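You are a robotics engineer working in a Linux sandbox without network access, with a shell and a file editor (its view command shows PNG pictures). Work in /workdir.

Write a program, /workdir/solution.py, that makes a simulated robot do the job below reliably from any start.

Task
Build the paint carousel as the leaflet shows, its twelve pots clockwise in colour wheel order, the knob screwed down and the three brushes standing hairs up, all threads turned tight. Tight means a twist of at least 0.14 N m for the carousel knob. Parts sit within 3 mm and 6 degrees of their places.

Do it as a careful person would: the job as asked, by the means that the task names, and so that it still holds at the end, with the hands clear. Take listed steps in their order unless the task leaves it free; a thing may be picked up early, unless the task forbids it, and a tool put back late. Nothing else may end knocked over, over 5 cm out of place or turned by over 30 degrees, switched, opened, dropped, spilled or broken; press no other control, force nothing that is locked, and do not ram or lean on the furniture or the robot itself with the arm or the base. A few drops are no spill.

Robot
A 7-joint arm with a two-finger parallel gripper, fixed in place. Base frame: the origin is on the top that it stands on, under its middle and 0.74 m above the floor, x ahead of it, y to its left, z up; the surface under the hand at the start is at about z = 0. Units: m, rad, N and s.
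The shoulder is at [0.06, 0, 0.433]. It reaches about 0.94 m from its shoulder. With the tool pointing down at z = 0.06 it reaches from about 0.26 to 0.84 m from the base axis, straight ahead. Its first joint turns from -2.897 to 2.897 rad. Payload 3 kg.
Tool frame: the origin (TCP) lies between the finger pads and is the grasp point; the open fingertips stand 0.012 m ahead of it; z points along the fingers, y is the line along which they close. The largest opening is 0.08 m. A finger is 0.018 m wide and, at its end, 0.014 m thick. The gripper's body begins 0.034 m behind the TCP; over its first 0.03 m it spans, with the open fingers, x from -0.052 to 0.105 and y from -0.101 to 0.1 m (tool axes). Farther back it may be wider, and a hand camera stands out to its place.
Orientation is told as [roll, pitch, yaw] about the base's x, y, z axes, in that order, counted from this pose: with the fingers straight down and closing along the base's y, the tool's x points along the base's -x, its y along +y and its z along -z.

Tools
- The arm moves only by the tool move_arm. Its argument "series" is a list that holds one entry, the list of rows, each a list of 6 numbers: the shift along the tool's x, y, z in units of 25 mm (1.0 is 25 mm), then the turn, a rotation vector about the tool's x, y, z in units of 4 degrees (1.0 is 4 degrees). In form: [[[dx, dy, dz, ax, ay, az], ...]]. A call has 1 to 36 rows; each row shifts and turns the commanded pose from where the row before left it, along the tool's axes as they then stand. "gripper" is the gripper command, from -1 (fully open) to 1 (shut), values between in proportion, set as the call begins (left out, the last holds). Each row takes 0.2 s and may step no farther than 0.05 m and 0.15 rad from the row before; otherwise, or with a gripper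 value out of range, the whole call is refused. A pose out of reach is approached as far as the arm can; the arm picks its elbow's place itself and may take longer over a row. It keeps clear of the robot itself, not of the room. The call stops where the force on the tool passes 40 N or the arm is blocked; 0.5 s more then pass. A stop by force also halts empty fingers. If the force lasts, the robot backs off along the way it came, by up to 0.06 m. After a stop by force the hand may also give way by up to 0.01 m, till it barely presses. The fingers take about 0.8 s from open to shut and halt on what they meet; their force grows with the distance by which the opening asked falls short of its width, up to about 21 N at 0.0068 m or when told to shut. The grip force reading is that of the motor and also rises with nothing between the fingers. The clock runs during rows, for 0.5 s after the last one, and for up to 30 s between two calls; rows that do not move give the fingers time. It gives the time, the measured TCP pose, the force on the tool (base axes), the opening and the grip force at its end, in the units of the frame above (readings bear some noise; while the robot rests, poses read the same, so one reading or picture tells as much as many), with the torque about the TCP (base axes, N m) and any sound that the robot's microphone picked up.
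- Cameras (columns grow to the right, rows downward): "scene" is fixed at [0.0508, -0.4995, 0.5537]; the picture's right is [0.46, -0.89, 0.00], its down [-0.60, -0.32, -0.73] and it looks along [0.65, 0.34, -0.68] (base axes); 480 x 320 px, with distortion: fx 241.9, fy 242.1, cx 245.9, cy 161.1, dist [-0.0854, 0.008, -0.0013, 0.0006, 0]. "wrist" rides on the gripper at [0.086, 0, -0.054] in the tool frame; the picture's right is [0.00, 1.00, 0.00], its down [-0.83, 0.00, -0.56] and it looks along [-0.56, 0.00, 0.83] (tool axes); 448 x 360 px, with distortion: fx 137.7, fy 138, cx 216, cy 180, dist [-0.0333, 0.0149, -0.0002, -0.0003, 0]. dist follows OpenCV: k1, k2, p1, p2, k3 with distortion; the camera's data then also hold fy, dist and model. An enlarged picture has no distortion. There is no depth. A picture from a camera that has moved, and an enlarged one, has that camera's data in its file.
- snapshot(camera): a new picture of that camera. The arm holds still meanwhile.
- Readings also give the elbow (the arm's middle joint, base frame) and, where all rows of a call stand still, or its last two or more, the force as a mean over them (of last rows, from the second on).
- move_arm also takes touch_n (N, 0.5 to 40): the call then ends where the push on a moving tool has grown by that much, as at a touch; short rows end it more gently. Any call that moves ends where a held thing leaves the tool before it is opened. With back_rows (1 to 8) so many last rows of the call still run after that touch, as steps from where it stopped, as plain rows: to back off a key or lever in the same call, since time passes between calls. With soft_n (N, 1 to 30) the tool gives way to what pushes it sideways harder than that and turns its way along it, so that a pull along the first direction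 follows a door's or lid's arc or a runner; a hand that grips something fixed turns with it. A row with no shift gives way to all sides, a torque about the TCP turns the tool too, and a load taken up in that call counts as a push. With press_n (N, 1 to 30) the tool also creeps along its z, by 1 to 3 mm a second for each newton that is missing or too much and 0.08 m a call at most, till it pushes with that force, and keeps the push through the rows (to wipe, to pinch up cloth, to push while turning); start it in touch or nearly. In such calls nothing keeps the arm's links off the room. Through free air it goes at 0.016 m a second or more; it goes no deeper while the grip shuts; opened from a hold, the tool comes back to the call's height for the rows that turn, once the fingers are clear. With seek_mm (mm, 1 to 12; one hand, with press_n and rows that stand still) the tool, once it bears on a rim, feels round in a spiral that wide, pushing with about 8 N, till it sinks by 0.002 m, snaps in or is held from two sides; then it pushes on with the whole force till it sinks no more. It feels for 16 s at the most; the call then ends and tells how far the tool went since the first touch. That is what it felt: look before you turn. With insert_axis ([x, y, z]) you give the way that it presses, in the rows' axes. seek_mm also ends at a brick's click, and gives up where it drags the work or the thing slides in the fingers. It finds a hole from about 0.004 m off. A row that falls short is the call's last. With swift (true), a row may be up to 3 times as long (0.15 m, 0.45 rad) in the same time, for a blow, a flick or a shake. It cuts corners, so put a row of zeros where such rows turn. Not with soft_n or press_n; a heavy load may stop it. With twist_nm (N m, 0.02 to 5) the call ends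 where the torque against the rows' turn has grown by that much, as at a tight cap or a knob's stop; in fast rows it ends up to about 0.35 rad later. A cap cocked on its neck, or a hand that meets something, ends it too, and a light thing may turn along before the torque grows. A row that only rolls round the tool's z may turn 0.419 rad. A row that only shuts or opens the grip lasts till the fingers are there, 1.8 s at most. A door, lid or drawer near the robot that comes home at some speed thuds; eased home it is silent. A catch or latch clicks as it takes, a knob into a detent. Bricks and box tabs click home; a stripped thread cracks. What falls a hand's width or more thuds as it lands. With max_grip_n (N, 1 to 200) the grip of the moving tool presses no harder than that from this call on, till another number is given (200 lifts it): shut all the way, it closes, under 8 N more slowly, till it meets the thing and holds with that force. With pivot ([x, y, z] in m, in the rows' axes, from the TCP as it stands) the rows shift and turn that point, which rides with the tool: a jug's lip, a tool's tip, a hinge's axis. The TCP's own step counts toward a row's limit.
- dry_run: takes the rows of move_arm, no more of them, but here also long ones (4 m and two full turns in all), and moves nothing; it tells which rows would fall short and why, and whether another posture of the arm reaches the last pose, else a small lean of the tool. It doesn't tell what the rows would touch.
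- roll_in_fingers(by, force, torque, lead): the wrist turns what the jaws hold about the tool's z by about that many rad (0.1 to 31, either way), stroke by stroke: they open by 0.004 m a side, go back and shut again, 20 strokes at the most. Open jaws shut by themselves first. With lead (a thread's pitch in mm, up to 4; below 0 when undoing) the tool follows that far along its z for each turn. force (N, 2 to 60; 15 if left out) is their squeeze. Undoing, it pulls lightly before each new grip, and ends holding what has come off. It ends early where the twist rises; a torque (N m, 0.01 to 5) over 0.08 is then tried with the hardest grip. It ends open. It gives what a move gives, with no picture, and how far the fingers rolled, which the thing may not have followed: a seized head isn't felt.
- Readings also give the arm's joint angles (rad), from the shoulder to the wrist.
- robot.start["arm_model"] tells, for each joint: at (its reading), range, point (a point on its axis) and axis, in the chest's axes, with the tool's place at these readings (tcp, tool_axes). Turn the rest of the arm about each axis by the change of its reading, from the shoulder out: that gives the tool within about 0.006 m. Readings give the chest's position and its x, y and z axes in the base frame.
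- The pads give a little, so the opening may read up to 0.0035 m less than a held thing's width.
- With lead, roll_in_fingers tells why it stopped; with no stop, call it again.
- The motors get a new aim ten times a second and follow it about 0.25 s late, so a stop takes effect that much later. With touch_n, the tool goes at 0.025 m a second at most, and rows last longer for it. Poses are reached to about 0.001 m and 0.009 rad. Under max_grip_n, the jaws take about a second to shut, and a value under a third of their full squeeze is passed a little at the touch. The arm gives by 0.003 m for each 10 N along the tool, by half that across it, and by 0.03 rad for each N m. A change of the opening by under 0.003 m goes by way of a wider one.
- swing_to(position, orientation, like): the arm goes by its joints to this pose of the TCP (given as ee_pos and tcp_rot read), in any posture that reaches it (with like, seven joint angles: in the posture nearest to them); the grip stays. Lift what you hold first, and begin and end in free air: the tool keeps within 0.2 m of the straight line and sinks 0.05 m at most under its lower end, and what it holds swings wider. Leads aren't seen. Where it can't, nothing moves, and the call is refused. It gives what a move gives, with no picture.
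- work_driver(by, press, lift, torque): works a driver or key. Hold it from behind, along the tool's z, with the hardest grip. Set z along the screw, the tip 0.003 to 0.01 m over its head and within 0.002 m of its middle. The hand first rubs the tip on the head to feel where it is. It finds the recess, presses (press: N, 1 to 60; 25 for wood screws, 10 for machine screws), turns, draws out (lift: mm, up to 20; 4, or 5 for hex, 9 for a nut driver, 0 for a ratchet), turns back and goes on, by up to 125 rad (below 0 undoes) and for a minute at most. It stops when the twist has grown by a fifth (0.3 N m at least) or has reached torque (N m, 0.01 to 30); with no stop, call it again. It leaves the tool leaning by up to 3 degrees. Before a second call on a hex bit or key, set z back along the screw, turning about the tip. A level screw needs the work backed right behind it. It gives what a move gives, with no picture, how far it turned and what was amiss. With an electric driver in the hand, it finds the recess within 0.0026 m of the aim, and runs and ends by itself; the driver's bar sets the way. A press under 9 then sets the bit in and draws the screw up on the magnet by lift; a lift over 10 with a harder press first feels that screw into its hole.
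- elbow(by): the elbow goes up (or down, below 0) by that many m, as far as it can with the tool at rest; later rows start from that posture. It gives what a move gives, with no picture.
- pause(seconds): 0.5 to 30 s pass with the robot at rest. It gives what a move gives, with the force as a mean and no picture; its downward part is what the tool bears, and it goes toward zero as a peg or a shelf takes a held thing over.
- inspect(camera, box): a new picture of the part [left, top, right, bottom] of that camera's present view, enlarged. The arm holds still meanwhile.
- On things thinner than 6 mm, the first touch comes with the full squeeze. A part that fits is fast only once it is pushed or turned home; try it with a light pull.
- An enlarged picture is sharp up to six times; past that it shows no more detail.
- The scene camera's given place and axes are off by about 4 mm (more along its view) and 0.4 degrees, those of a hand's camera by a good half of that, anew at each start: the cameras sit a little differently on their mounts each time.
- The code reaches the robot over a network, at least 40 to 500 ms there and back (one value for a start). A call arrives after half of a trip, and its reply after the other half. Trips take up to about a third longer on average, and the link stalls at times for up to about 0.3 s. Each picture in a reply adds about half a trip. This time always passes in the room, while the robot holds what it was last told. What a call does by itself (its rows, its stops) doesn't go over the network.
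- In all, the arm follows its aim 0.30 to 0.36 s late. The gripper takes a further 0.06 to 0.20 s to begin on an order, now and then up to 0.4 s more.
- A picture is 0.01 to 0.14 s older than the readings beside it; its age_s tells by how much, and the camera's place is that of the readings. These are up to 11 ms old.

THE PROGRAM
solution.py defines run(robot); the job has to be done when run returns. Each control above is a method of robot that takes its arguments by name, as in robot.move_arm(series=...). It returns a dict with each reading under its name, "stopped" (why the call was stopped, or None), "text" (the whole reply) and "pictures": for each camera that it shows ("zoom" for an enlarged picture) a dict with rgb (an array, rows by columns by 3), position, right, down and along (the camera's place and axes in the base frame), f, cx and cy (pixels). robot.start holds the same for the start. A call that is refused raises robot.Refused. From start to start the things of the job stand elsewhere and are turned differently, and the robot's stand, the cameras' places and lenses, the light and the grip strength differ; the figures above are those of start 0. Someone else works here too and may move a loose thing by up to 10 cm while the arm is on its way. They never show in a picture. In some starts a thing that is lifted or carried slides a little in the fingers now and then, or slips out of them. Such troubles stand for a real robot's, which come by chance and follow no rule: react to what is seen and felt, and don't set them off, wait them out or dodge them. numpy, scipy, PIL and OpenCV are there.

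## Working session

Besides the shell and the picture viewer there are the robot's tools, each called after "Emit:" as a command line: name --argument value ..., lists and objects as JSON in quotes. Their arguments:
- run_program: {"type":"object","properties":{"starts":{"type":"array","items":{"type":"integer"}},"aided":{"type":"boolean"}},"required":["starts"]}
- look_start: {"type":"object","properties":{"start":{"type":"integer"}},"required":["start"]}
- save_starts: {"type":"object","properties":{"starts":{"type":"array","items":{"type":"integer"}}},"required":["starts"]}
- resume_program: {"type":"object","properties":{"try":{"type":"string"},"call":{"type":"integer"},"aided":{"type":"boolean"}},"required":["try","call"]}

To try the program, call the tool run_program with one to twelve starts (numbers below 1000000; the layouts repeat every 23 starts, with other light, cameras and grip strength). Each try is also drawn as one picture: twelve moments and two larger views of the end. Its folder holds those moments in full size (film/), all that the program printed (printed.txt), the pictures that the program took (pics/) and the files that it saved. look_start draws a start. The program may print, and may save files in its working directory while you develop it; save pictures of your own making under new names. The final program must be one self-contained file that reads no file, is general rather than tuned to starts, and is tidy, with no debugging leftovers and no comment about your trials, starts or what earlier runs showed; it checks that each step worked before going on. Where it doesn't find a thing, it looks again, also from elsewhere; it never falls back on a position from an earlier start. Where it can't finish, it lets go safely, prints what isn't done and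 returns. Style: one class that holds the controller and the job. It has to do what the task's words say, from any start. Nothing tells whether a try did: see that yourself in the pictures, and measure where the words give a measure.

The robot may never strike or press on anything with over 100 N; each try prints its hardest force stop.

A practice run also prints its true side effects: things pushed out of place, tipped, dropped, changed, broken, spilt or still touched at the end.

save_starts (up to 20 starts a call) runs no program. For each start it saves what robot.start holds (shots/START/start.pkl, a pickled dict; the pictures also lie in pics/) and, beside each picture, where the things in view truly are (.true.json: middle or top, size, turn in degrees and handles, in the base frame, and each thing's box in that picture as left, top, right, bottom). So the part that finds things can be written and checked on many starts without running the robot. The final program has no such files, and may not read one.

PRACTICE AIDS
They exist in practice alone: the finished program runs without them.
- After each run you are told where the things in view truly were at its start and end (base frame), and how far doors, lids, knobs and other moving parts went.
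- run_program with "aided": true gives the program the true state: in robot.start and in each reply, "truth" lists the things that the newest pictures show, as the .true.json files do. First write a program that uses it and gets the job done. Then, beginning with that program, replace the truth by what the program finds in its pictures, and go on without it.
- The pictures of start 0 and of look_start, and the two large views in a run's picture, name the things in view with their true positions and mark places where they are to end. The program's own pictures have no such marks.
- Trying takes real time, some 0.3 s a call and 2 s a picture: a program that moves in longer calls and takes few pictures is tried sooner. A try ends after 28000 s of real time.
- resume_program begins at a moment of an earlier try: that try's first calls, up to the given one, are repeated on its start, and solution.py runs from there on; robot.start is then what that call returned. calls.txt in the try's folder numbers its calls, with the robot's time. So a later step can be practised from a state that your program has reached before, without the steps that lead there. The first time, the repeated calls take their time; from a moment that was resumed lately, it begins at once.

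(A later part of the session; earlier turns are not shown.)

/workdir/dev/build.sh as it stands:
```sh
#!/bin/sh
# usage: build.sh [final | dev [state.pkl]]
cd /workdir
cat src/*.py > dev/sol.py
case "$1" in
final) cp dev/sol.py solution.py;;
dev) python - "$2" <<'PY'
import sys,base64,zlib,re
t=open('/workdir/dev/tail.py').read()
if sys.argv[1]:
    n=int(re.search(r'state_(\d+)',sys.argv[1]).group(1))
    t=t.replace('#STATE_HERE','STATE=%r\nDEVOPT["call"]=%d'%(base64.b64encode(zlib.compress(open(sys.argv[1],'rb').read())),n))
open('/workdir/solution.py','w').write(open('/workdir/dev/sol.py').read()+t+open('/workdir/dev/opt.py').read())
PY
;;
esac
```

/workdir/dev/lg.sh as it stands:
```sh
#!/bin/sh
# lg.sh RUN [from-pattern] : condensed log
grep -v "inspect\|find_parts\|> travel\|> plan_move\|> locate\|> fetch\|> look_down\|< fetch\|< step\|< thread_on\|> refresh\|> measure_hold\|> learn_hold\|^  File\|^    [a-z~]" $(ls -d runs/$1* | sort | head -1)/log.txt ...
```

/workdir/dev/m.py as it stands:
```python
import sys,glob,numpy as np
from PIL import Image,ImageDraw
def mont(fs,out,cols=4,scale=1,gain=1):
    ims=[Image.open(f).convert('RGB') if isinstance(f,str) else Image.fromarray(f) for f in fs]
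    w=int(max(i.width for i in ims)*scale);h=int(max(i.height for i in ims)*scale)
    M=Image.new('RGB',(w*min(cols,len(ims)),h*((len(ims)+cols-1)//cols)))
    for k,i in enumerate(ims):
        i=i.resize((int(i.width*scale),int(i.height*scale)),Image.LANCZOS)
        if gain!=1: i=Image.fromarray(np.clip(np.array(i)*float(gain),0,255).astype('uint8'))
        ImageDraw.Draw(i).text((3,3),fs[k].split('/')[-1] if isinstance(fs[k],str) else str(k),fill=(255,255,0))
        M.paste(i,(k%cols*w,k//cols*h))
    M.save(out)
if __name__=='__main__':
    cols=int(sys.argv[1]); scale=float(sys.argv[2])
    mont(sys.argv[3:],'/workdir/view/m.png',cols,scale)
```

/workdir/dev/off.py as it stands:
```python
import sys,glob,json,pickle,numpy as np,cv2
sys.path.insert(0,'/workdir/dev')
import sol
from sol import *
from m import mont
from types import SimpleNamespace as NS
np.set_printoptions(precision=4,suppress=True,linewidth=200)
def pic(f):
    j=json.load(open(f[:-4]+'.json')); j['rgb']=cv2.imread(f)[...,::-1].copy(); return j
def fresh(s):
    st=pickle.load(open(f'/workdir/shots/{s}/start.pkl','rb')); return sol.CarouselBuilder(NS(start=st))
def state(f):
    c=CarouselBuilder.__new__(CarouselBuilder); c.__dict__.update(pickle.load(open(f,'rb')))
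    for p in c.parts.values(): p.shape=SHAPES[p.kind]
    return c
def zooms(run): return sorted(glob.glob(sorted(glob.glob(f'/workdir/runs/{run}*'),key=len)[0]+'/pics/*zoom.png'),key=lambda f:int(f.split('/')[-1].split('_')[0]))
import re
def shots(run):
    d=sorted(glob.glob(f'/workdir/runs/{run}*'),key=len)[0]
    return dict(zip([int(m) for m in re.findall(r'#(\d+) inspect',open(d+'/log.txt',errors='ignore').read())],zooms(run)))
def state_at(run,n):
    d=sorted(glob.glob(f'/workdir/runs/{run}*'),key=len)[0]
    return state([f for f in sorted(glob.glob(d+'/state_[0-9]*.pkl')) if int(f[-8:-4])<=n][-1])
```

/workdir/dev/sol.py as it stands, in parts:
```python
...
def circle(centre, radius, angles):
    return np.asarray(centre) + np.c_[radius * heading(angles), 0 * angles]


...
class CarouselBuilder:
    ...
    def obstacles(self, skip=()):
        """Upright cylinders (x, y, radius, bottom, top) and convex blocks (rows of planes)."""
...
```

```bash
cd /workdir; ls runs/036_start118 | grep -v "^f0\|^f1\|state"; grep -a -n "^! step\|^> step" runs/036_start126/log.txt | head -30; sh dev/lg.sh 036_start126 "> step red" 200 | head -30; cat dev/sim.py
```

```text
calls.txt
film
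film.png
log.txt
pics
printed.txt
solution.py
> step red loose
> mount red
> place_for red
> read_wheel
#186 t=366 rows=5 {} [0.3381, 0.4668, 0.2191] F [0.5, 0.4, -0.1] w 0.0517 0.2  
fit read_wheel [0.3053 0.4125 0.2067] support 0.46
< read_wheel  p0 [0.4032 0.433 ] centre [0.3053 0.4125] 
< place_for [[0.4032 0.433 ],0.0310,0.0400]  
> take red [14] fn
< take False  
> move_aside red
> take red [14] fn
< take False  
! move_aside RuntimeError('the hand cannot get at the red')
! mount RuntimeError('the hand cannot get at the red')
! step RuntimeError('the hand cannot get at the red')
> recover
> measure_post
#188 t=370 rows=2 {} [0.3372, 0.4665, 0.2204] F [0.9, -0.4, 0.0] w 0.0517 0.1  
> follow_moves
< follow_moves False  
fit sight_post [0.3054 0.413 ] support 0.86
< measure_post  [0.3054 0.413 ] TRUE@190 {'centre': [0.306, 0.413, 0.074], 'yaw': -87.0, 'tilt': 0, 'foot_top_z': [0.0, 0.147]} 
> read_wheel
#191 t=373 rows=2 {} [0.3362, 0.4663, 0.2202] F [0.6, -0.1, 0.6] w 0.0517 0.1  
fit read_wheel [0.3057 0.4127 0.2076] support 0.51
< read_wheel  p0 [0.4035 0.4333] centre [0.3057 0.4127] 
> step red loose
> mount red
> place_for red
# offline planner test with a teleporting robot
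from off import *
import time
class Sim(CarouselBuilder):
    def at(s,pose):
        j,r=s.inverse(pose[None]); s.pose,s.tcp,s.joints,s.axes=pose.copy(),pose[:3].copy(),j[0],tool_axes(pose[3],pose[4]); return r[0]
    def follow(s,poses,**k):
        s.path+=np.linalg.norm(np.diff(np.vstack([s.pose,poses])[:,:3],axis=0),axis=1).sum()
        if not s.at(np.array(poses[-1])): s.notes.append('unreached %s'%s.pose)
        return True
    def set_jaws(s,w): s.opening=w
    def grip(s,p): s.opening=2*p.shape.grip[0]
    def follow_moves(s): return False
    def measure_part(s,p): pass
    def learn_hold(s,r): pass
    def measure_hold(s): return False
    def measure_post(s): s.look_down(s.foot.xy,.3)
    def sits(s,p,xy,z,t=0): s.look_down(xy,z+p.shape.height+.15+p.shape.radius/2,0,.12); return True
    def read_wheel(s):
        s.look_down(s.foot.xy,.3); s.pockets=s.foot.xy+.1*heading(np.arctan2(*s.leaflet.back[::-1])+s.a0-np.arange(12)*np.pi/6)
    def read_block(s):
        s.look_down(s.foot.xy,.3)
        s.holes=[xy for xy in s.foot.xy+.0195*heading(s.a1+np.arange(3)*2*np.pi/3) if all(np.linalg.norm(xy-b.xy)>.015 for b in s.brushes if b.state=='mounted')]
    def screw_down(s,k):
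        pose=np.r_[s.foot.xy,.1525,bearing(s.foot.xy)+.5,0]; s.opening=.04; s.back_out(); s.travel(pose+[0,0,.05,0,0]); s.sits(k,k.xy,k.z); s.twist=.2
        ps=np.tile(pose,(20,1)); ps[:,3]+=np.linspace(-3,3,20); j,r=s.inverse(ps)
        g=min(s.pose_gaps(ps,.04,skip=['knob','foot','block']).min(),s.arm_gaps(j[r]).min())
        if g<.015: s.notes.append('roll gap %.3f'%g)
    def move_aside(s,p): s.notes.append('aside '+p.name); super().move_aside(p)
    def find(s,p): raise RuntimeError('lost '+p.name)
    def plan_move(s,p,l,f):
        r=super().plan_move(p,l,f)
        if r and (r.cost>5 or r.hold.sweep): s.notes.append('%s take %.1f%s'%(p.name,r.cost,' SW'*bool(r.hold.sweep)))
        return r
    def bring(s,f):
        r=super().bring(f)
        if r.cost>7: s.notes.append('%s leave %.1f z%.3f l%.2f'%(s.held.name,r.cost,r.z,r.pose[4]))
        return r
def sim(n,seed=0):
    c=Sim.__new__(Sim); c.__dict__.update(pickle.load(open(f'/workdir/dev/st{n}.pkl','rb')))
    for p in c.parts.values(): p.shape=SHAPES[p.kind]
    g=np.random.default_rng(seed+100*n); c.a0,c.a1=g.uniform(-.26,.26),g.uniform(0,2.1)
    c.reserved=[]
    c.notes,c.path,c.reading,c.robot=[],0,{'stopped':None,'ft_force':[0,0,0]},NS(Refused=KeyError)
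    c.at(np.r_[.45,0,.4,0,0]); return c
if __name__=="__main__":
    import sol; sol.MAX_TRIES=3
    import io,contextlib
    for n in map(int,sys.argv[2:]):
        c=sim(n,int(sys.argv[1])); t=time.time(); o=io.StringIO()
        with contextlib.redirect_stdout(o): c.build()
        L=list(dict.fromkeys(l[:70] for l in o.getvalue().split('\n') if l and 'is built' not in l))
        print(n,'%.0fs'%(time.time()-t),list(dict.fromkeys(c.notes)),L,flush=True)
```

```bash
cd /workdir; sh dev/lg.sh 036_start118 "> step red lost" 200 | head -40; ls runs/036_start118 | head -30; ls runs/036_start118/pics | wc -l;  ls runs/036_start126; ls runs/036_start121 | head; ls runs/036_start119|head
```

```text
> step red lost
> find red
#239 t=374 rows=3 {} [0.4427, 0.4125, 0.2631] F [0.1, -0.1, 0.0] w 0.046 0.1  
#240 t=378 rows=20 {} [0.5538, 0.1532, 0.2653] F [-0.2, -0.2, 0.3] w 0.046 0.0  
#241 t=380 rows=2 {} [0.5565, 0.1563, 0.2488] F [-0.6, -0.2, 0.1] w 0.046 0.0  
> blobs [view,view] red 0.0171 [[-0.12 -0.26],[0.72  1.004]]
< blobs [rec]  
> examine red [0.5279 0.139 ]
#244 t=382 rows=8 {} [0.4788, 0.1756, 0.1151] F [-0.3, 0.2, -0.2] w 0.046 0.0  
#245 t=383 rows=2 {} [0.4763, 0.1739, 0.1095] F [0.1, 0.4, 0.1] w 0.046 0.1  
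> blobs [view] red 0.0171 [[0.4753 0.0864],[0.5805 0.1916]] 0.0010
< blobs [rec]  
#247 t=386 rows=6 {} [0.4749, 0.1711, 0.2147] F [0.2, 0.1, -0.8] w 0.046 0.1  
#248 t=390 rows=20 {} [0.5162, 0.1264, 0.2141] F [-0.1, -0.9, 0.3] w 0.046 0.0  
#249 t=392 rows=5 {} [0.5117, 0.1245, 0.137] F [-0.6, 0.2, -0.4] w 0.046 0.0  
fit fit_part [-0.0009 -0.0006 -0.0008  0.0075 -0.0197  0.2567] support 0.67
fit fit_part [-0.0008 -0.0005  0.0029 -0.1334  0.1597 -0.0472] support 0.29
fit fit_part [-0.0024 -0.0018  0.0067 -0.2376  0.2651 -0.0835] support 0.23
fit fit_part [0.0001 0.0006 0.0008 0.0127 0.0054 0.0076] support 0.24
fit fit_part [ 0.0002 -0.0008 -0.     -0.0068 -0.0499 -0.0348] support 0.24
fit fit_part [-0.0019 -0.0007  0.0041 -0.006   0.2026  0.0278] support 0.32
< locate red@[0.5333 0.1376] z0.0000 t0.00 f-2.65 s0.67  TRUE@250 {'centre': [0.533, 0.138, 0.023], 'yaw': -21.0, 'tilt': 0, 'foot_top_z': [0.0, 0.046]} 
> face_is_blank view red@[0.5333 0.1376] z0.0000 t0.00 f-2.65 s0.67
< face_is_blank False  
< examine True  
> step red loose
> mount red
> place_for red
< place_for [[0.4814 0.3775],0.0310,0.0400]  
> take red [14] fn
< take False  
> move_aside red
> take red [14] fn
< take False  
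! move_aside RuntimeError('the hand cannot get at the red')
! mount RuntimeError('the hand cannot get at the red')
! step RuntimeError('the hand cannot get at the red')
> recover
> measure_post
#251 t=397 rows=4 {} [0.5125, 0.1238, 0.1872] F [0.5, -0.7, -0.6] w 0.046 0.1  
calls.txt
f0025_fit_part.jpg
f0029_fit_part.jpg
f0031_fit_part.jpg
f0034_fit_part.jpg
f0036_fit_part.jpg
f0039_fit_part.jpg
f0041_fit_part.jpg
f0044_sight_post.jpg
f0049_fit_part.jpg
f0056_search_hold.jpg
f0062_measure_hold.jpg
f0065_measure_hold.jpg
f0072_fit_part.jpg
f0075_sight_post.jpg
f0080_fit_part.jpg
f0087_search_hold.jpg
f0093_measure_hold.jpg
f0101_fit_part.jpg
f0104_sight_post.jpg
f0109_fit_part.jpg
f0115_search_hold.jpg
f0123_sight_post.jpg
f0135_sight_post.jpg
f0140_fit_part.jpg
f0147_search_hold.jpg
f0153_measure_hold.jpg
f0160_fit_part.jpg
f0164_sight_post.jpg
f0169_fit_part.jpg
222
calls.txt
f0021_fit_part.jpg
f0023_fit_part.jpg
f0027_fit_part.jpg
f0029_fit_part.jpg
f0031_fit_part.jpg
f0035_fit_part.jpg
f0037_fit_part.jpg
f0042_sight_post.jpg
f0047_fit_part.jpg
f0052_search_hold.jpg
f0058_measure_hold.jpg
f0061_measure_hold.jpg
f0068_fit_part.jpg
f0072_sight_post.jpg
f0077_fit_part.jpg
f0081_search_hold.jpg
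f0087_measure_hold.jpg
f0094_fit_part.jpg
f0097_sight_post.jpg
f0102_fit_part.jpg
f0108_search_hold.jpg
f0114_measure_hold.jpg
f0114_search_hold.jpg
f0116_measure_hold.jpg
f0124_fit_part.jpg
f0127_sight_post.jpg
f0132_fit_part.jpg
f0137_search_hold.jpg
f0143_measure_hold.jpg
f0151_fit_part.jpg
f0155_sight_post.jpg
f0159_fit_part.jpg
f0165_search_hold.jpg
f0171_measure_hold.jpg
f0174_measure_hold.jpg
f0185_fit_part.jpg
f0187_read_wheel.jpg
f0190_sight_post.jpg
f0192_read_wheel.jpg
f0195_sight_post.jpg
f0197_read_wheel.jpg
f0200_sight_post.jpg
f0202_read_wheel.jpg
f0205_sight_post.jpg
f0207_read_wheel.jpg
f0210_sight_post.jpg
f0212_read_wheel.jpg
f0215_sight_post.jpg
f0217_read_wheel.jpg
f0220_sight_post.jpg
f0222_read_wheel.jpg
f0225_sight_post.jpg
f0227_read_wheel.jpg
f0230_sight_post.jpg
f0232_read_wheel.jpg
f0235_sight_post.jpg
f0237_read_wheel.jpg
f0240_sight_post.jpg
f0242_read_wheel.jpg
film
film.png
log.txt
pics
printed.txt
solution.py
state_0000.pkl
state_0037.pkl
state_0068.pkl
state_0185.pkl
state_0192.pkl
state_0197.pkl
state_0202.pkl
state_0207.pkl
state_0212.pkl
state_0217.pkl
state_0222.pkl
state_0227.pkl
state_0232.pkl
state_0237.pkl
state_0242.pkl
calls.txt
f0025_fit_part.jpg
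f0027_fit_part.jpg
f0029_fit_part.jpg
f0031_fit_part.jpg
f0033_fit_part.jpg
f0035_fit_part.jpg
f0040_fit_part.jpg
f0045_sight_post.jpg
f0050_fit_part.jpg
calls.txt
f0025_fit_part.jpg
f0029_fit_part.jpg
f0031_fit_part.jpg
f0033_fit_part.jpg
f0035_fit_part.jpg
f0037_fit_part.jpg
f0039_fit_part.jpg
f0042_sight_post.jpg
f0047_fit_part.jpg
```

View /workdir/runs/036_start118/film.png

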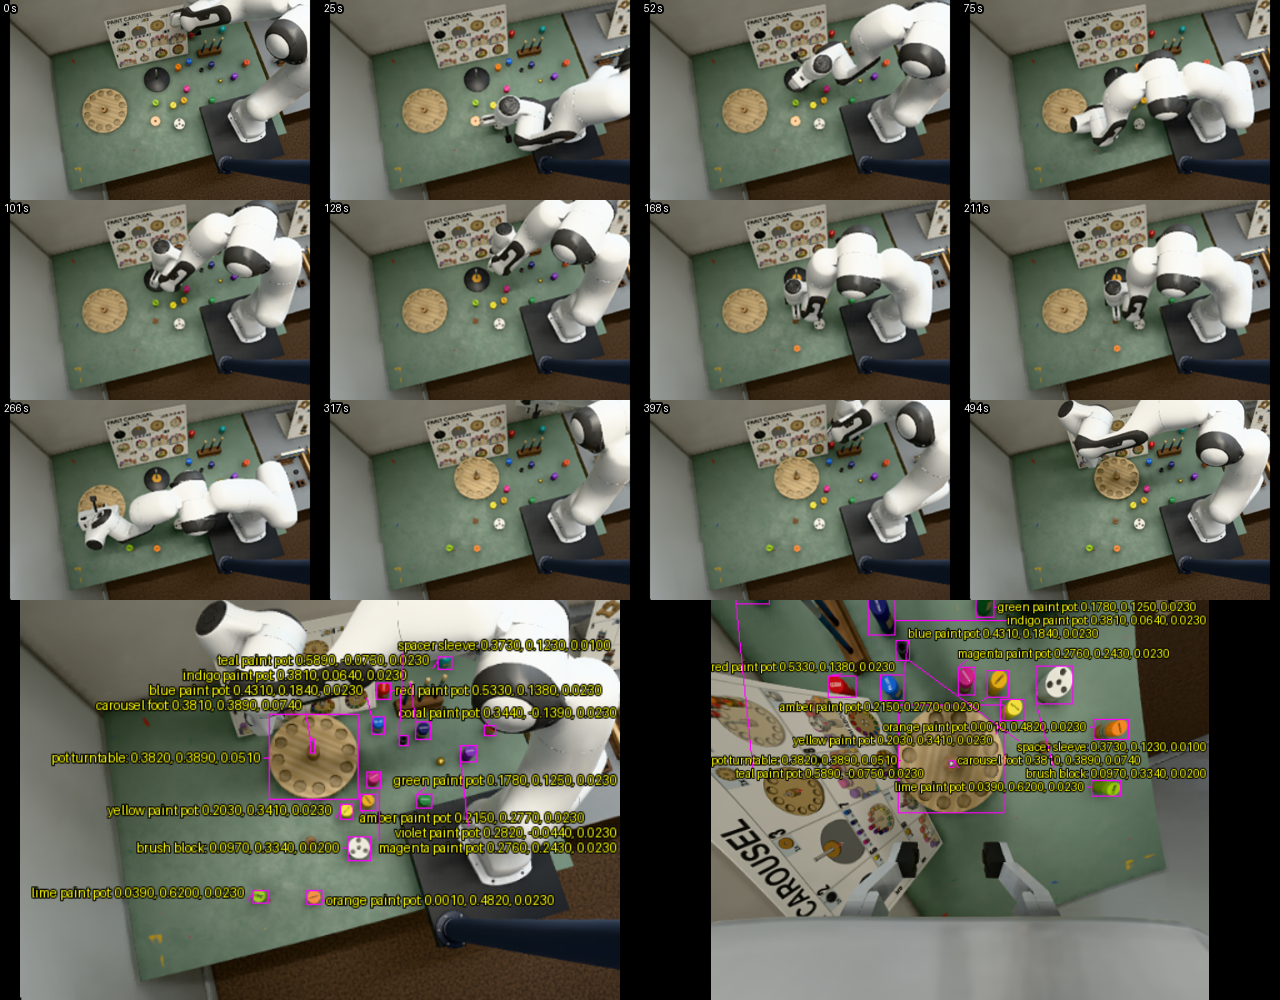

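```bash
cd /workdir/dev; sh build.sh >/dev/null 2>&1 || (cd ..; sh dev/build.sh); cd /workdir/dev; cat > topmap.py <<'E'
from off import *
def topmap(c,centre,half=.25,px=500,extra=()):
    im=np.full((px,px,3),235,np.uint8); s=px/2/half
    P=lambda p:(int(px/2-(p[1]-centre[1])*s),int(px/2-(p[0]-centre[0])*s))
    g=np.stack(np.meshgrid(np.arange(px),np.arange(px)),-1)
    xy=np.stack([centre[0]-(g[...,1]-px/2)/s,centre[1]-(g[...,0]-px/2)/s],-1)
    cyl,blocks=c.obstacles()
    for z,col in ((.003,200),(.03,170),(.08,140),(.15,110),(.25,80)):
        for b in blocks:
            im[(np.dstack([xy,np.full((px,px),z)])@b[:,:3].T-b[:,3]).max(-1)<0]=col
    for x,y,r,z0,z1 in cyl: cv2.circle(im,P((x,y)),int(r*s),(0,0,0),1)
    for p in c.parts.values():
        if p.xy is not None: cv2.putText(im,p.name[:3]+('*' if p.tilt else ''),P(p.xy),0,.4,(200,0,0),1)
    for pts in extra:
        for p in pts: cv2.circle(im,P(p),1,(0,0,255),-1)
    return im
E
cat > a28.py <<'E'
from topmap import *
ims=[]
for run,n,name in (('036_start118',260,'red'),('036_start126',200,'red'),('036_start121',9999,'knob')):
    c=state_at(run,n); p=c.parts[name]; print(run,p.xy,p.z,p.tilt,p.state,c.leaflet,c.walls,c.rack)
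    ims.append(topmap(c,p.xy))
cv2.imwrite('../view/m.png',np.hstack(ims)[...,::-1])
E
python a28.py; cd ..; sh dev/lg.sh 036_start121 "> step knob" 200 | head -90
```

```text
036_start118 [0.5333 0.1376] 0.0 0.0 loose namespace(middle=array([0.5002, 0.379 ]), back=array([ 0.9997, -0.0231]), along=array([0.0231, 0.9997]), half=0.213) [array([ 1.   , -0.   ,  0.   ,  0.702]), array([0.   , 1.   , 0.   , 0.986])] namespace(xy=array([0.4725, 0.0451]), angle=np.float64(1.6057029118347832))
036_start126 [0.6496 0.1855] 0.0 0.0 loose namespace(middle=array([0.4984, 0.4357]), back=array([0.9992, 0.0402]), along=array([-0.0402,  0.9992]), half=0.213) [array([ 1.   , -0.   ,  0.   ,  0.698]), array([0.   , 1.   , 0.   , 1.034])] namespace(xy=array([0.4484, 0.1053]), angle=np.float64(1.7453292519943295))
036_start121 [0.4841 0.2403] 0.0 1.5707963267948966 loose namespace(middle=array([0.6337, 0.0388]), back=array([ 0.7109, -0.7033]), along=array([0.7033, 0.7109]), half=0.213) [array([ 0.7071, -0.7071,  0.    ,  0.6497]), array([0.7071, 0.7071, 0.    , 1.0796])] namespace(xy=array([ 0.357 , -0.1717]), angle=np.float64(0.767944870877505))
> step knob lost
> find knob
#184 t=295 rows=7 {} [0.4137, 0.2376, 0.2495] F [-0.2, -0.4, -0.2] w 0.0402 0.1  
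> blobs [view,view] knob 0.0119 [[-0.016 -0.564],[1.212 0.872]]
< blobs [11]  
> examine knob [0.4781 0.2478]
#187 t=299 rows=8 {} [0.4197, 0.2692, 0.0899] F [0.3, 0.0, -0.1] w 0.0402 0.0  
#188 t=300 rows=2 {} [0.4206, 0.2698, 0.0871] F [-0.4, -0.3, 0.4] w 0.0402 0.0  
> blobs [view] knob 0.0101 [[0.441  0.2107],[0.5152 0.2849]] 0.0010
< blobs [rec]  
#190 t=301 rows=2 {} [0.4206, 0.2699, 0.0889] F [0.1, 0.4, 0.0] w 0.0402 0.0  
#191 t=303 rows=5 {} [0.4991, 0.2366, 0.1136] F [0.7, 0.1, -0.1] w 0.0402 0.1  
> swing [0.5    0.2378 0.1132 2.7829 0.    ] [ 0.4953  0.5162 -0.      2.3484 -0.0001  0.2769 -2.2874]
#192 swing_to t=305 rows=  [0.4996, 0.2382, 0.1135] F [-0.5, -0.6, -0.2] w 0.0402 0.2  
#193 pause t=306 rows= {seconds:0.5000} [0.4996, 0.2379, 0.1133] F [-0.13, -0.17, 0.36] w 0.0402 0.0  
< swing True  
fit fit_part [ 0.0009  0.0005  0.0022  0.1645  0.0049 -0.0106] support 0.42
fit fit_part [ 0.0007  0.      0.0011  0.1651  0.0016 -0.0012] support 0.37
fit fit_part [-0.0004 -0.0007 -0.0002  0.038  -0.002   0.0002] support 0.26
fit fit_part [ 0.0001  0.0004  0.0005  0.3507 -0.0092 -0.1092] support 0.19
fit fit_part [ 0.0002  0.0005  0.0005  0.182  -0.0067 -0.1266] support 0.21
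fit fit_part [ 0.     -0.0002 -0.001   0.2695 -0.0546  0.0028] support 0.23
< locate knob@[0.4796 0.242 ] z0.0000 t1.57 f-1.06 s0.42  
< examine True  
> step turntable loose
> mount turntable
> place_for turntable
> make_room
> measure_post
#195 t=310 rows=7 {} [0.4712, 0.1502, 0.2199] F [0.1, 0.1, -0.2] w 0.0402 0.1  
> swing [0.4711 0.1501 0.2198 2.4891 0.35  ] [ 0.3363  0.0885 -0.0032  2.635  -0.9407  0.3612 -1.2765]
#196 swing_to t=312 rows=  [0.4707, 0.1499, 0.2196] F [0.4, -0.1, 0.2] w 0.0402 0.1  
#197 pause t=313 rows= {seconds:0.5000} [0.4707, 0.15, 0.2195] F [-0.08, 0.17, -0.07] w 0.0402 0.1  
< swing True  
> follow_moves
< follow_moves False  
fit sight_post [0.5205 0.1123] support 0.94
< measure_post  [0.5205 0.1123] TRUE@199 {'centre': [0.521, 0.113, 0.074], 'yaw': -137.0, 'tilt': 0, 'foot_top_z': [0.0, 0.147]} 
< plan_move plan([0.5159 0.3573 0.038  2.6544 0.    ] cost 0.01 z 0.000 tilt 0.00 n1/1)  
< plan_move plan([ 0.389  -0.048   0.038   0.8848  0.    ] cost 0.22 z 0.000 tilt 0.00 n1/1)  
< plan_move plan([0.2802 0.1005 0.038  2.0689 0.25  ] cost 0.24 z 0.000 tilt 0.00 n1/1)  cpu 1.5
< plan_move plan([ 0.4603 -0.0584  0.038  -1.384   0.12  ] cost 1.07 z 0.000 tilt 0.00 n1/1)  
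< plan_move plan([0.675  0.2099 0.0174 1.097  0.45  ] cost 0.10 z 0.000 tilt 0.00 n1/1)  
> move_aside knob
> take knob [14] fn
< plan_move plan([ 0.4822  0.2372  0.0165  2.0767 -0.25  ] cost 4.29 z 0.000 tilt -1.57 n3/1)  cpu 2.2
#200 t=320 rows=3 {gripper:0.0000} [0.4707, 0.15, 0.2195] F [0.01, 0.05, -0.14] w 0.0402 0.2  
#201 t=322 rows=8 {} [0.4829, 0.2378, 0.0895] F [0.3, 0.3, -0.5] w 0.0402 0.1  
> swing [ 0.4822  0.2372  0.0895  2.0767 -0.25  ] [ 0.5063  0.5702  0.0183  2.3118  0.7692  0.3488 -2.2927]
< swing False  
#202 t=323 rows=2 {} [0.4823, 0.2365, 0.0822] F [0.2, 0.1, -0.2] w 0.0402 0.0  
> follow_moves
< follow_moves False  
> measure_part knob
fit fit_part [-0.0003 -0.0005  0.     -0.      0.     -0.1643] support 0.37
< locate knob@[0.4841 0.2403] z0.0000 t1.57 f-1.23 s0.37  
< take False  cpu 2.5
! move_aside RuntimeError('the hand cannot get at the knob')
! make_room RuntimeError('the hand cannot get at the knob')
! place_for RuntimeError('the hand cannot get at the knob')
! mount RuntimeError('the hand cannot get at the knob')
! step RuntimeError('the hand cannot get at the knob')
> recover
> measure_post
#205 t=326 rows=3 {} [0.4828, 0.2369, 0.115] F [0.5, 0.0, 0.7] w 0.0402 0.1  
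#206 t=328 rows=8 {} [0.5099, 0.1726, 0.2192] F [0.0, 0.3, -0.1] w 0.0402 0.0  
> follow_moves
< follow_moves False  
fit sight_post [0.5209 0.1124] support 1.00
< measure_post  [0.5209 0.1124] TRUE@208 {'centre': [0.521, 0.113, 0.074], 'yaw': -137.0, 'tilt': 0, 'foot_top_z': [0.0, 0.147]} 
> step turntable loose
> mount turntable
> place_for turntable
> make_room
> measure_post
#209 t=330 rows=4 {} [0.5255, 0.1741, 0.2193] F [-0.2, -0.5, 0.8] w 0.0402 0.0  
> follow_moves
< follow_moves False  
fit sight_post [0.5207 0.1124] support 0.91
< measure_post  [0.5207 0.1124] TRUE@211 {'centre': [0.521, 0.113, 0.074], 'yaw': -137.0, 'tilt': 0, 'foot_top_z': [0.0, 0.147]} 
< plan_move plan([0.5159 0.3573 0.038  1.7817 0.    ] cost 0.00 z 0.000 tilt 0.00 n1/1)  
< plan_move plan([ 0.389  -0.048   0.038   0.8848  0.    ] cost 0.17 z 0.000 tilt 0.00 n1/1)  
< plan_move plan([0.2802 0.1005 0.038  2.0689 0.25  ] cost 0.24 z 0.000 tilt 0.00 n1/1)  cpu 1.6
< plan_move plan([ 0.4603 -0.0584  0.038  -1.384   0.12  ] cost 1.02 z 0.000 tilt 0.00 n1/1)  
< plan_move plan([0.675  0.2099 0.0174 1.097  0.45  ] cost 0.05 z 0.000 tilt 0.00 n1/1)  
> move_aside knob
> take knob [14] fn
< take False  
! move_aside RuntimeError('the hand cannot get at the knob')
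! make_room RuntimeError('the hand cannot get at the knob')
```

View /workdir/view/m.png

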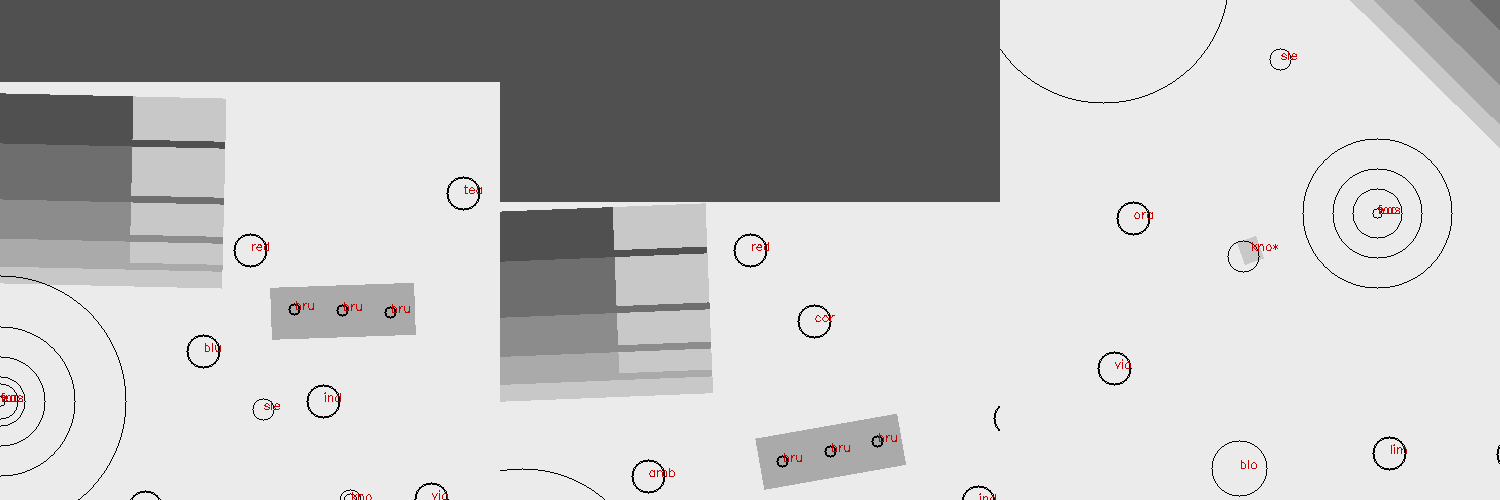

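```bash
cd /workdir; grep -a -n "step \|knob" runs/036_start121/log.txt | sed 's/^\([0-9]*\): */\1 /' | cut -c1-220 | head -50; cat runs/036_start121/printed.txt | head -30; ls runs/036_start121 | tr '\n' ' '
```

```text
2 > step foot lost
52 < find_parts {washer:[0.474 0.246],red:[ 0.14  -0.186],coral:[ 0.278 -0.116],orange:[0.512 0.354],amber:[ 0.536 -0.242],yellow:[ 0.388 -0.048],lime:[0.28  0.102],green:[ 0.488 -0.204],teal:[ 0.318 -0.326],blue:[ 0.28 
95 > locate [view] [knob] 0.0120
97 < locate knob@[0.6095 0.2745] z0.0000 t0.00 f2.77 s0.44  
184 < find_parts {washer:[0.476 0.244],red:[ 0.14  -0.188],coral:[ 0.278 -0.118],orange:[0.514 0.354],amber:[ 0.538 -0.244],yellow:[ 0.388 -0.048],lime:[0.28  0.102],green:[ 0.488 -0.206],teal:[ 0.318 -0.328],blue:[ 0.28
227 > locate [view] [knob] 0.0120
229 < locate knob@[0.6114 0.2738] z0.0000 t0.00 f2.23 s0.55  
232 < step   cpu 7.8
233 > step washer loose
247 < find_parts {washer:[0.478  0.2462],coral:[ 0.284  -0.1118],orange:[0.518  0.3522],yellow:[ 0.392  -0.0458],lime:[0.286  0.1022],green:[ 0.492  -0.1878],indigo:[ 0.464  -0.0518],violet:[0.378  0.0702],sleeve:[0.672 
263 < find_parts {washer:[0.4778 0.2462],lime:[0.2838 0.1022],blue:[ 0.2838 -0.0198],violet:[0.3778 0.0742],sleeve:[0.6738 0.2102],knob:[0.6098 0.2742]}  
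317 < step   cpu 2.3
318 > step turntable loose
329 < find_parts {orange:[0.5151 0.3511],yellow:[ 0.3911 -0.0449],green:[ 0.4911 -0.1889],indigo:[ 0.4631 -0.0529],violet:[0.3751 0.0691],knob:[0.6111 0.2731]}  
344 > plan_move knob [14] fn
357 < find_parts {orange:[0.4882 0.3202],amber:[ 0.5042 -0.0698],yellow:[ 0.3862 -0.0458],lime:[0.2802 0.0982],blue:[ 0.2822 -0.0218],indigo:[ 0.4562 -0.0558],violet:[0.3702 0.0682],knob:[0.4702 0.2382]}  
362 > locate [view] [knob] 0.0240
364 < locate knob@[0.4795 0.2429] z0.0000 t0.00 f-2.25 s0.37  
374 < find_parts {orange:[0.4872 0.3169],amber:[ 0.5032 -0.0711],yellow:[ 0.3872 -0.0451],lime:[0.2812 0.0969],blue:[ 0.2832 -0.0191],indigo:[ 0.4552 -0.0551],violet:[0.3712 0.0689],knob:[0.4692 0.2369]}  
430 < find_parts {orange:[0.5163 0.3509],yellow:[ 0.3923 -0.0451],green:[ 0.4923 -0.1871],indigo:[ 0.4623 -0.0551],violet:[0.3683 0.3689],sleeve:[0.6743 0.2029],knob:[0.6103 0.2709]}  
445 > move_aside knob
446 > take knob [14] fn
447 > plan_move knob [14] fn
456 < find_parts {violet:[0.3818 0.3551],sleeve:[0.3198 0.1371],block:[0.2638 0.2511],knob:[0.6098 0.2711]}  
458 > measure_part knob
460 > locate [view] [knob]
462 < locate knob@[0.4744 0.2455] z0.0000 t0.00 f-2.75 s0.36  
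463 > plan_move knob [14] fn
477 < find_parts {orange:[0.5176 0.3531],yellow:[ 0.4096 -0.0049],indigo:[ 0.4696 -0.0269],violet:[0.3696 0.3731],knob:[0.4796 0.2471]}  
491 > plan_move knob [14] fn
501 > measure_part knob
503 > locate [view] [knob]
505 < locate knob@[0.4758 0.249 ] z0.0000 t0.00 f2.79 s0.36  
506 > plan_move knob [14] fn
517 > measure_part knob
519 > locate [view] [knob]
521 < locate knob@[0.4748 0.2449] z0.0000 t0.00 f2.12 s0.40  
522 > plan_move knob [14] fn
533 > measure_part knob
535 > locate [view] [knob]
537 < locate knob@[0.4795 0.2433] z0.0000 t0.00 f-0.39 s0.40  
538 ! take RuntimeError('the knob does not keep still')
539 ! move_aside RuntimeError('the knob does not keep still')
540 ! make_room RuntimeError('the knob does not keep still')
541 ! place_for RuntimeError('the knob does not keep still')
542 ! mount RuntimeError('the knob does not keep still')
543 ! step RuntimeError('the knob does not keep still')
557 < find_parts {coral:[ 0.2845 -0.1127],orange:[0.5165 0.3533],yellow:[ 0.3925 -0.0447],lime:[0.2865 0.1053],green:[ 0.4925 -0.1887],indigo:[ 0.4645 -0.0527],violet:[0.3705 0.3693],sleeve:[0.6725 0.2093],knob:[0.6125 0
562 > step turntable loose
573 < find_parts {coral:[ 0.2846 -0.1127],orange:[0.5166 0.3533],yellow:[ 0.3926 -0.0447],lime:[0.2866 0.1053],green:[ 0.4926 -0.1887],indigo:[ 0.4646 -0.0527],violet:[0.3706 0.3693],sleeve:[0.6726 0.2093],knob:[0.6126 0
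Setback: the knob does not keep still
Setback: the knob is not where it was
Setback: the hand cannot get at the knob
Setback: the hand cannot get at the knob
Setback: the hand cannot get at the knob
Setback: the hand cannot get at the knob
Setback: the hand cannot get at the knob
Setback: the hand cannot get at the knob
Setback: the hand cannot get at the knob
Setback: the hand cannot get at the knob
Setback: the hand cannot get at the knob
Setback: the hand cannot get at the knob
Not done: turntable, red, coral, orange, amber, yellow, lime, green, teal, blue, indigo, violet, magenta, sleeve, block, knob, brush 1, brush 2, brush 3.
calls.txt f0025_fit_part.jpg f0027_fit_part.jpg f0029_fit_part.jpg f0031_fit_part.jpg f0033_fit_part.jpg f0035_fit_part.jpg f0040_fit_part.jpg f0045_sight_post.jpg f0050_fit_part.jpg f0054_search_hold.jpg f0059_measure_hold.jpg f0062_measure_hold.jpg f0069_fit_part.jpg f0072_sight_post.jpg f0078_fit_part.jpg f0082_fit_part.jpg f0087_search_hold.jpg f0093_measure_hold.jpg f0100_fit_part.jpg f0103_sight_post.jpg f0108_fit_part.jpg f0120_fit_part.jpg f0126_fit_part.jpg f0133_fit_part.jpg f0140_fit_part.jpg f0146_sight_post.jpg f0149_sight_post.jpg f0158_fit_part.jpg f0166_fit_part.jpg f0170_fit_part.jpg f0177_fit_part.jpg f0183_sight_post.jpg f0199_sight_post.jpg f0204_fit_part.jpg f0208_sight_post.jpg f0211_sight_post.jpg f0214_sight_post.jpg f0217_sight_post.jpg f0220_sight_post.jpg f0223_sight_post.jpg f0226_sight_post.jpg f0229_sight_post.jpg f0232_sight_post.jpg f0235_sight_post.jpg f0238_sight_post.jpg f0241_sight_post.jpg f0244_sight_post.jpg f0247_sight_post.jpg f0250_sight_post.jpg f0253_sight_post.jpg f0256_sight_post.jpg f0259_sight_post.jpg film film.png log.txt pics printed.txt solution.py state_0000.pkl state_0040.pkl state_0069.pkl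 state_0146.pkl state_0183.pkl state_0194.pkl state_0208.pkl state_0214.pkl state_0220.pkl state_0226.pkl state_0232.pkl state_0238.pkl state_0244.pkl state_0250.pkl state_0256.pkl 
```

View /workdir/runs/036_start121/film.png

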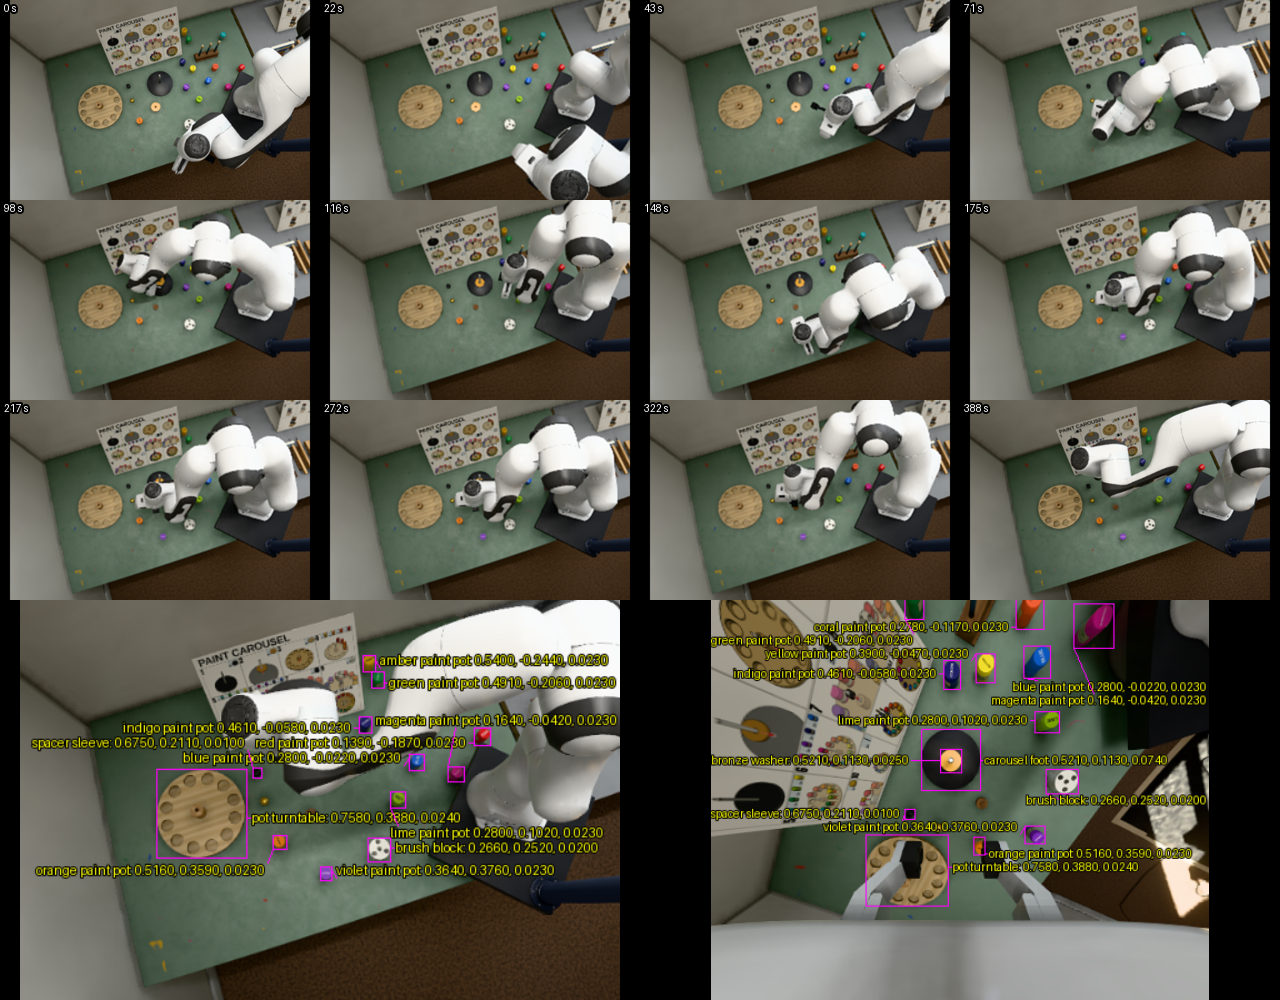

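```bash
cd /workdir; cat runs/036_start119/printed.txt | head; sh dev/lg.sh 036_start119 "> step block" 200 | head -110
```

```text
Setback: the amber slipped out of the fingers
Setback: the block slipped out of the fingers
Setback: the block's holes do not show
Setback: the block's holes do not show
Setback: the block's holes do not show
Setback: the block's holes do not show
Setback: the block's holes do not show
Setback: the block's holes do not show
Setback: the block's holes do not show
Setback: the block's holes do not show
> step block loose
> mount block
> place_for block
< place_for [[ 0.4762 -0.34  ],0.0950,0.1470]  
> take block [7] fn
< plan_move plan([ 0.3067 -0.2098  0.03   -2.5546  0.72  ] cost 0.34 z 0.000 tilt 0.00 n1/1)  
#549 t=938 rows=3 {gripper:-0.8500} [0.4418, -0.3428, 0.1972] F [-0.04, 0.17, -0.11] w 0.0743 0.3  
#550 t=945 rows=26 {} [0.3074, -0.2097, 0.1151] F [0.1, 0.0, -0.7] w 0.0743 0.0  
#551 t=946 rows=3 {} [0.3063, -0.2093, 0.087] F [-0.6, -0.3, -0.3] w 0.0743 0.1  
> follow_moves
< follow_moves False  
> measure_part block
fit fit_part [-0.0005 -0.0004 -0.      0.     -0.     -0.    ] support 0.99
< locate block@[ 0.3075 -0.2102] z0.0000 t0.00 f-2.48 s0.99  
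#554 t=948 rows=2 {} [0.3071, -0.2101, 0.0871] F [-0.2, -0.6, 0.1] w 0.0743 0.0  
#555 t=951 rows=7 {touch_n:4.0000} [0.3078, -0.2099, 0.0304] F [0.0, -0.6, 0.6] w 0.0743 0.0  
#556 t=954 rows=3 {gripper:1.0000} [0.3078, -0.2101, 0.0303] F [-0.06, -0.09, 0.15] w 0.0575 32.0  
fit search_hold [0.0002 0.0003 0.0303 0.728 ] support 0.95
fit search_hold [0.0002 0.0003 0.0303 0.728 ] support 0.98
fit search_hold [0.0002 0.0004 0.0303 0.728 ] support 1.00
fit search_hold [0.0002 0.0004 0.0303 0.728 ] support 1.00
fit search_hold [0.0002 0.0004 0.0303 0.728 ] support 1.00
< learn_hold  hold([0.0002 0.0004 0.0303] 0.728) 
#558 t=956 rows=3 {} [0.3078, -0.2102, 0.0377] F [0.6, -0.4, -1.1] w 0.0575 31.9  
#559 t=957 rows=4 {} [0.3066, -0.21, 0.0984] F [0.5, 0.4, -0.7] w 0.0466 0.5  
< take True  
> bring fn
#560 t=958 rows=3 {} [0.3066, -0.2099, 0.0985] F [0.3, 0.0, 0.5] w 0.0001 22.7 STOP row 1: the held thing left the tool; the commande {'stopped in row 1': 'the held thing left the tool; the commanded 
! travel RuntimeError('the block slipped out of the fingers')
! bring RuntimeError('the block slipped out of the fingers')
! mount RuntimeError('the block slipped out of the fingers')
! step RuntimeError('the block slipped out of the fingers')
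> recover
> measure_post
#561 t=962 rows=11 {} [0.4285, -0.38, 0.2196] F [-1.4, 0.4, 0.5] w 0.0001 22.2  
> follow_moves
< follow_moves False  
fit sight_post [ 0.476 -0.34 ] support 0.97
< measure_post  [ 0.476 -0.34 ] TRUE@563 {'centre': [0.476, -0.341, 0.074], 'yaw': 93.0, 'tilt': 0, 'foot_top_z': [0.0, 0.147]} 
> read_wheel
#564 t=964 rows=2 {} [0.4288, -0.3811, 0.221] F [0.6, -0.3, -0.5] w 0.0001 22.4  
fit read_wheel [ 0.4765 -0.3393  4.7187] support 0.59
< read_wheel  p0 [ 0.4771 -0.4393] centre [ 0.4765 -0.3393] 
> step block lost
> find block
#566 t=967 rows=10 {} [0.2595, -0.2488, 0.2483] F [0.4, 1.1, 0.2] w 0.0001 22.5  
> blobs [view,view] block 0.0200 [[-0.208 -0.716],[1.044 0.12 ]]
< blobs [rec,rec]  
> examine block [ 0.2778 -0.2141]
#569 t=970 rows=7 {} [0.2365, -0.2603, 0.1142] F [0.1, -0.1, 0.2] w 0.0001 22.8  
> blobs [view] block 0.0200 [[ 0.2239 -0.268 ],[ 0.3316 -0.1602]] 0.0010
< blobs [rec]  
#571 t=978 rows=36 {} [0.2802, -0.2416, 0.1753] F [-1.1, -2.2, -0.5] w 0.0001 21.9  
#572 t=980 rows=3 {} [0.2748, -0.2302, 0.1802] F [0.2, -0.5, -0.5] w 0.0001 22.6  
fit fit_part [ 0.0011 -0.0008  0.0004  0.0011 -0.0026 -0.1043] support 0.88
fit fit_part [ 0.0011 -0.0008  0.0004  0.0037 -0.0019 -0.1037] support 0.88
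fit fit_part [-0.0013  0.0004  0.0004 -0.0004 -0.0011  0.159 ] support 0.91
fit fit_part [-0.0013 -0.0008  0.0004 -0.0067 -0.0027  0.1589] support 0.94
fit fit_part [ 0.0004 -0.0007 -0.0004 -0.0078  0.0018  0.0501] support 0.28
fit fit_part [ 0.0003  0.0016 -0.0039  0.1257 -0.0376  0.0009] support 0.20
< locate block@[ 0.2805 -0.2139] z0.0000 t1.57 f-2.88 s0.94  
< examine True  
> step block loose
> mount block
> place_for block
< place_for [[ 0.476 -0.34 ],0.0950,0.1470]  
> move_aside block
> take block [14] fn
< plan_move plan([ 0.2709 -0.2165  0.0329 -2.8758  0.72  ] cost 0.56 z 0.000 tilt 1.57 n1/1)  
#574 t=984 rows=3 {gripper:-0.8500} [0.2749, -0.2302, 0.1801] F [-0.16, -0.04, 0.19] w 0.0737 0.0  
#575 t=992 rows=36 {} [0.2718, -0.2196, 0.1193] F [-0.9, 0.3, -0.4] w 0.0737 0.1  
#576 t=995 rows=9 {} [0.2706, -0.2167, 0.1047] F [0.2, -0.3, 0.3] w 0.0737 0.1  
> follow_moves
< follow_moves False  
> measure_part block
fit fit_part [-0.0001  0.0005  0.     -0.      0.     -0.0024] support 0.94
< locate block@[ 0.2805 -0.2134] z0.0000 t1.57 f-2.88 s0.94  
#579 t=1000 rows=9 {touch_n:4.0000} [0.2707, -0.2156, 0.0323] F [-0.4, -0.2, -0.2] w 0.0737 0.0  
#580 t=1002 rows=3 {gripper:1.0000} [0.2707, -0.2155, 0.0323] F [0.03, -0.08, 0.0] w 0.0574 32.2  
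fit search_hold [-0.0034 -0.      0.0311 -0.8478] support 0.94
fit search_hold [-0.0034 -0.      0.0312 -0.8478] support 0.95
fit search_hold [-0.0034 -0.      0.0311 -0.8478] support 0.95
fit search_hold [-0.0034 -0.      0.0311 -0.8478] support 0.97
fit search_hold [-0.0034 -0.      0.0311 -0.8478] support 0.97
< learn_hold  hold([-0.0034 -0.      0.0311] -0.848) 
#582 t=1003 rows=3 {} [0.2714, -0.2165, 0.0411] F [0.1, -0.5, -1.4] w 0.0574 31.9  
#583 t=1005 rows=4 {} [0.2704, -0.2159, 0.1011] F [0.0, 0.3, -0.7] w 0.0574 32.2  
< take True  cpu 1.7
> put_down [6]
> bring fn
#584 t=1007 rows=2 {} [0.2708, -0.2157, 0.1114] F [-0.1, -0.1, -1.2] w 0.0574 31.4  
#585 t=1015 rows=36 {} [0.3305, -0.143, 0.1121] F [0.5, -0.3, -0.8] w 0.0574 31.6  
#586 t=1020 rows=20 {} [0.3532, -0.0963, 0.1122] F [0.0, -0.6, -0.1] w 0.0574 31.5  
> swing [ 0.3531 -0.0964  0.1119  2.8066 -0.6478] [-0.3217  0.4162  0.0001  2.5174  0.0109  0.8558 -3.1377]
#587 swing_to t=1022 rows=  [0.353, -0.0964, 0.1117] F [1.0, 0.1, -0.8] w 0.0574 31.9  
#588 pause t=1024 rows= {seconds:0.5000} [0.3528, -0.0965, 0.1116] F [-0.27, 0.03, -0.73] w 0.0574 31.7  
< swing True  
#589 t=1025 rows=2 {} [0.3534, -0.096, 0.105] F [-0.3, -0.6, -0.4] w 0.0574 31.7  
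fit measure_hold [-0.0039  0.0001  0.0311 -0.8478] support 0.82
< measure_hold False hold([-0.0034 -0.      0.0311] -0.848) 
< bring plan([ 0.3531 -0.0964  0.0369  2.8066 -0.6478] cost 1.67 z 0.000 tilt 0.20 n1/1)  
> lower 0.0000 True
#591 t=1029 rows=14 {touch_n:6.0000} [0.3538, -0.0967, 0.0415] F [-0.1, -0.3, -0.7] w 0.0574 31.9  
#592 t=1031 rows=6 {touch_n:3.0000} [0.3535, -0.0964, 0.0363] F [-0.3, -0.7, 0.2] w 0.0574 31.9 STOP row 6 touch
> release plan([ 0.3531 -0.0964  0.0369  2.8066 -0.6478] cost 1.67 z 0.000 tilt 0.20 n1/1) 0.0000 loose
#593 t=1032 rows=3 {gripper:-0.8500} [0.3535, -0.0964, 0.0363] F [0.0, -0.11, 0.15] w 0.0744 0.1  
#594 t=1034 rows=3 {} [0.3537, -0.0967, 0.0482] F [-0.5, 0.0, 0.2] w 0.0744 0.0  
#595 t=1035 rows=3 {} [0.3536, -0.0955, 0.0977] F [0.1, -0.4, 0.6] w 0.0744 0.0  
> sits block [ 0.352 -0.096] 0.0000 0.0080
#596 t=1038 rows=8 {} [0.3815, -0.1125, 0.191] F [0.6, 0.1, 0.2] w 0.0744 0.1  
```

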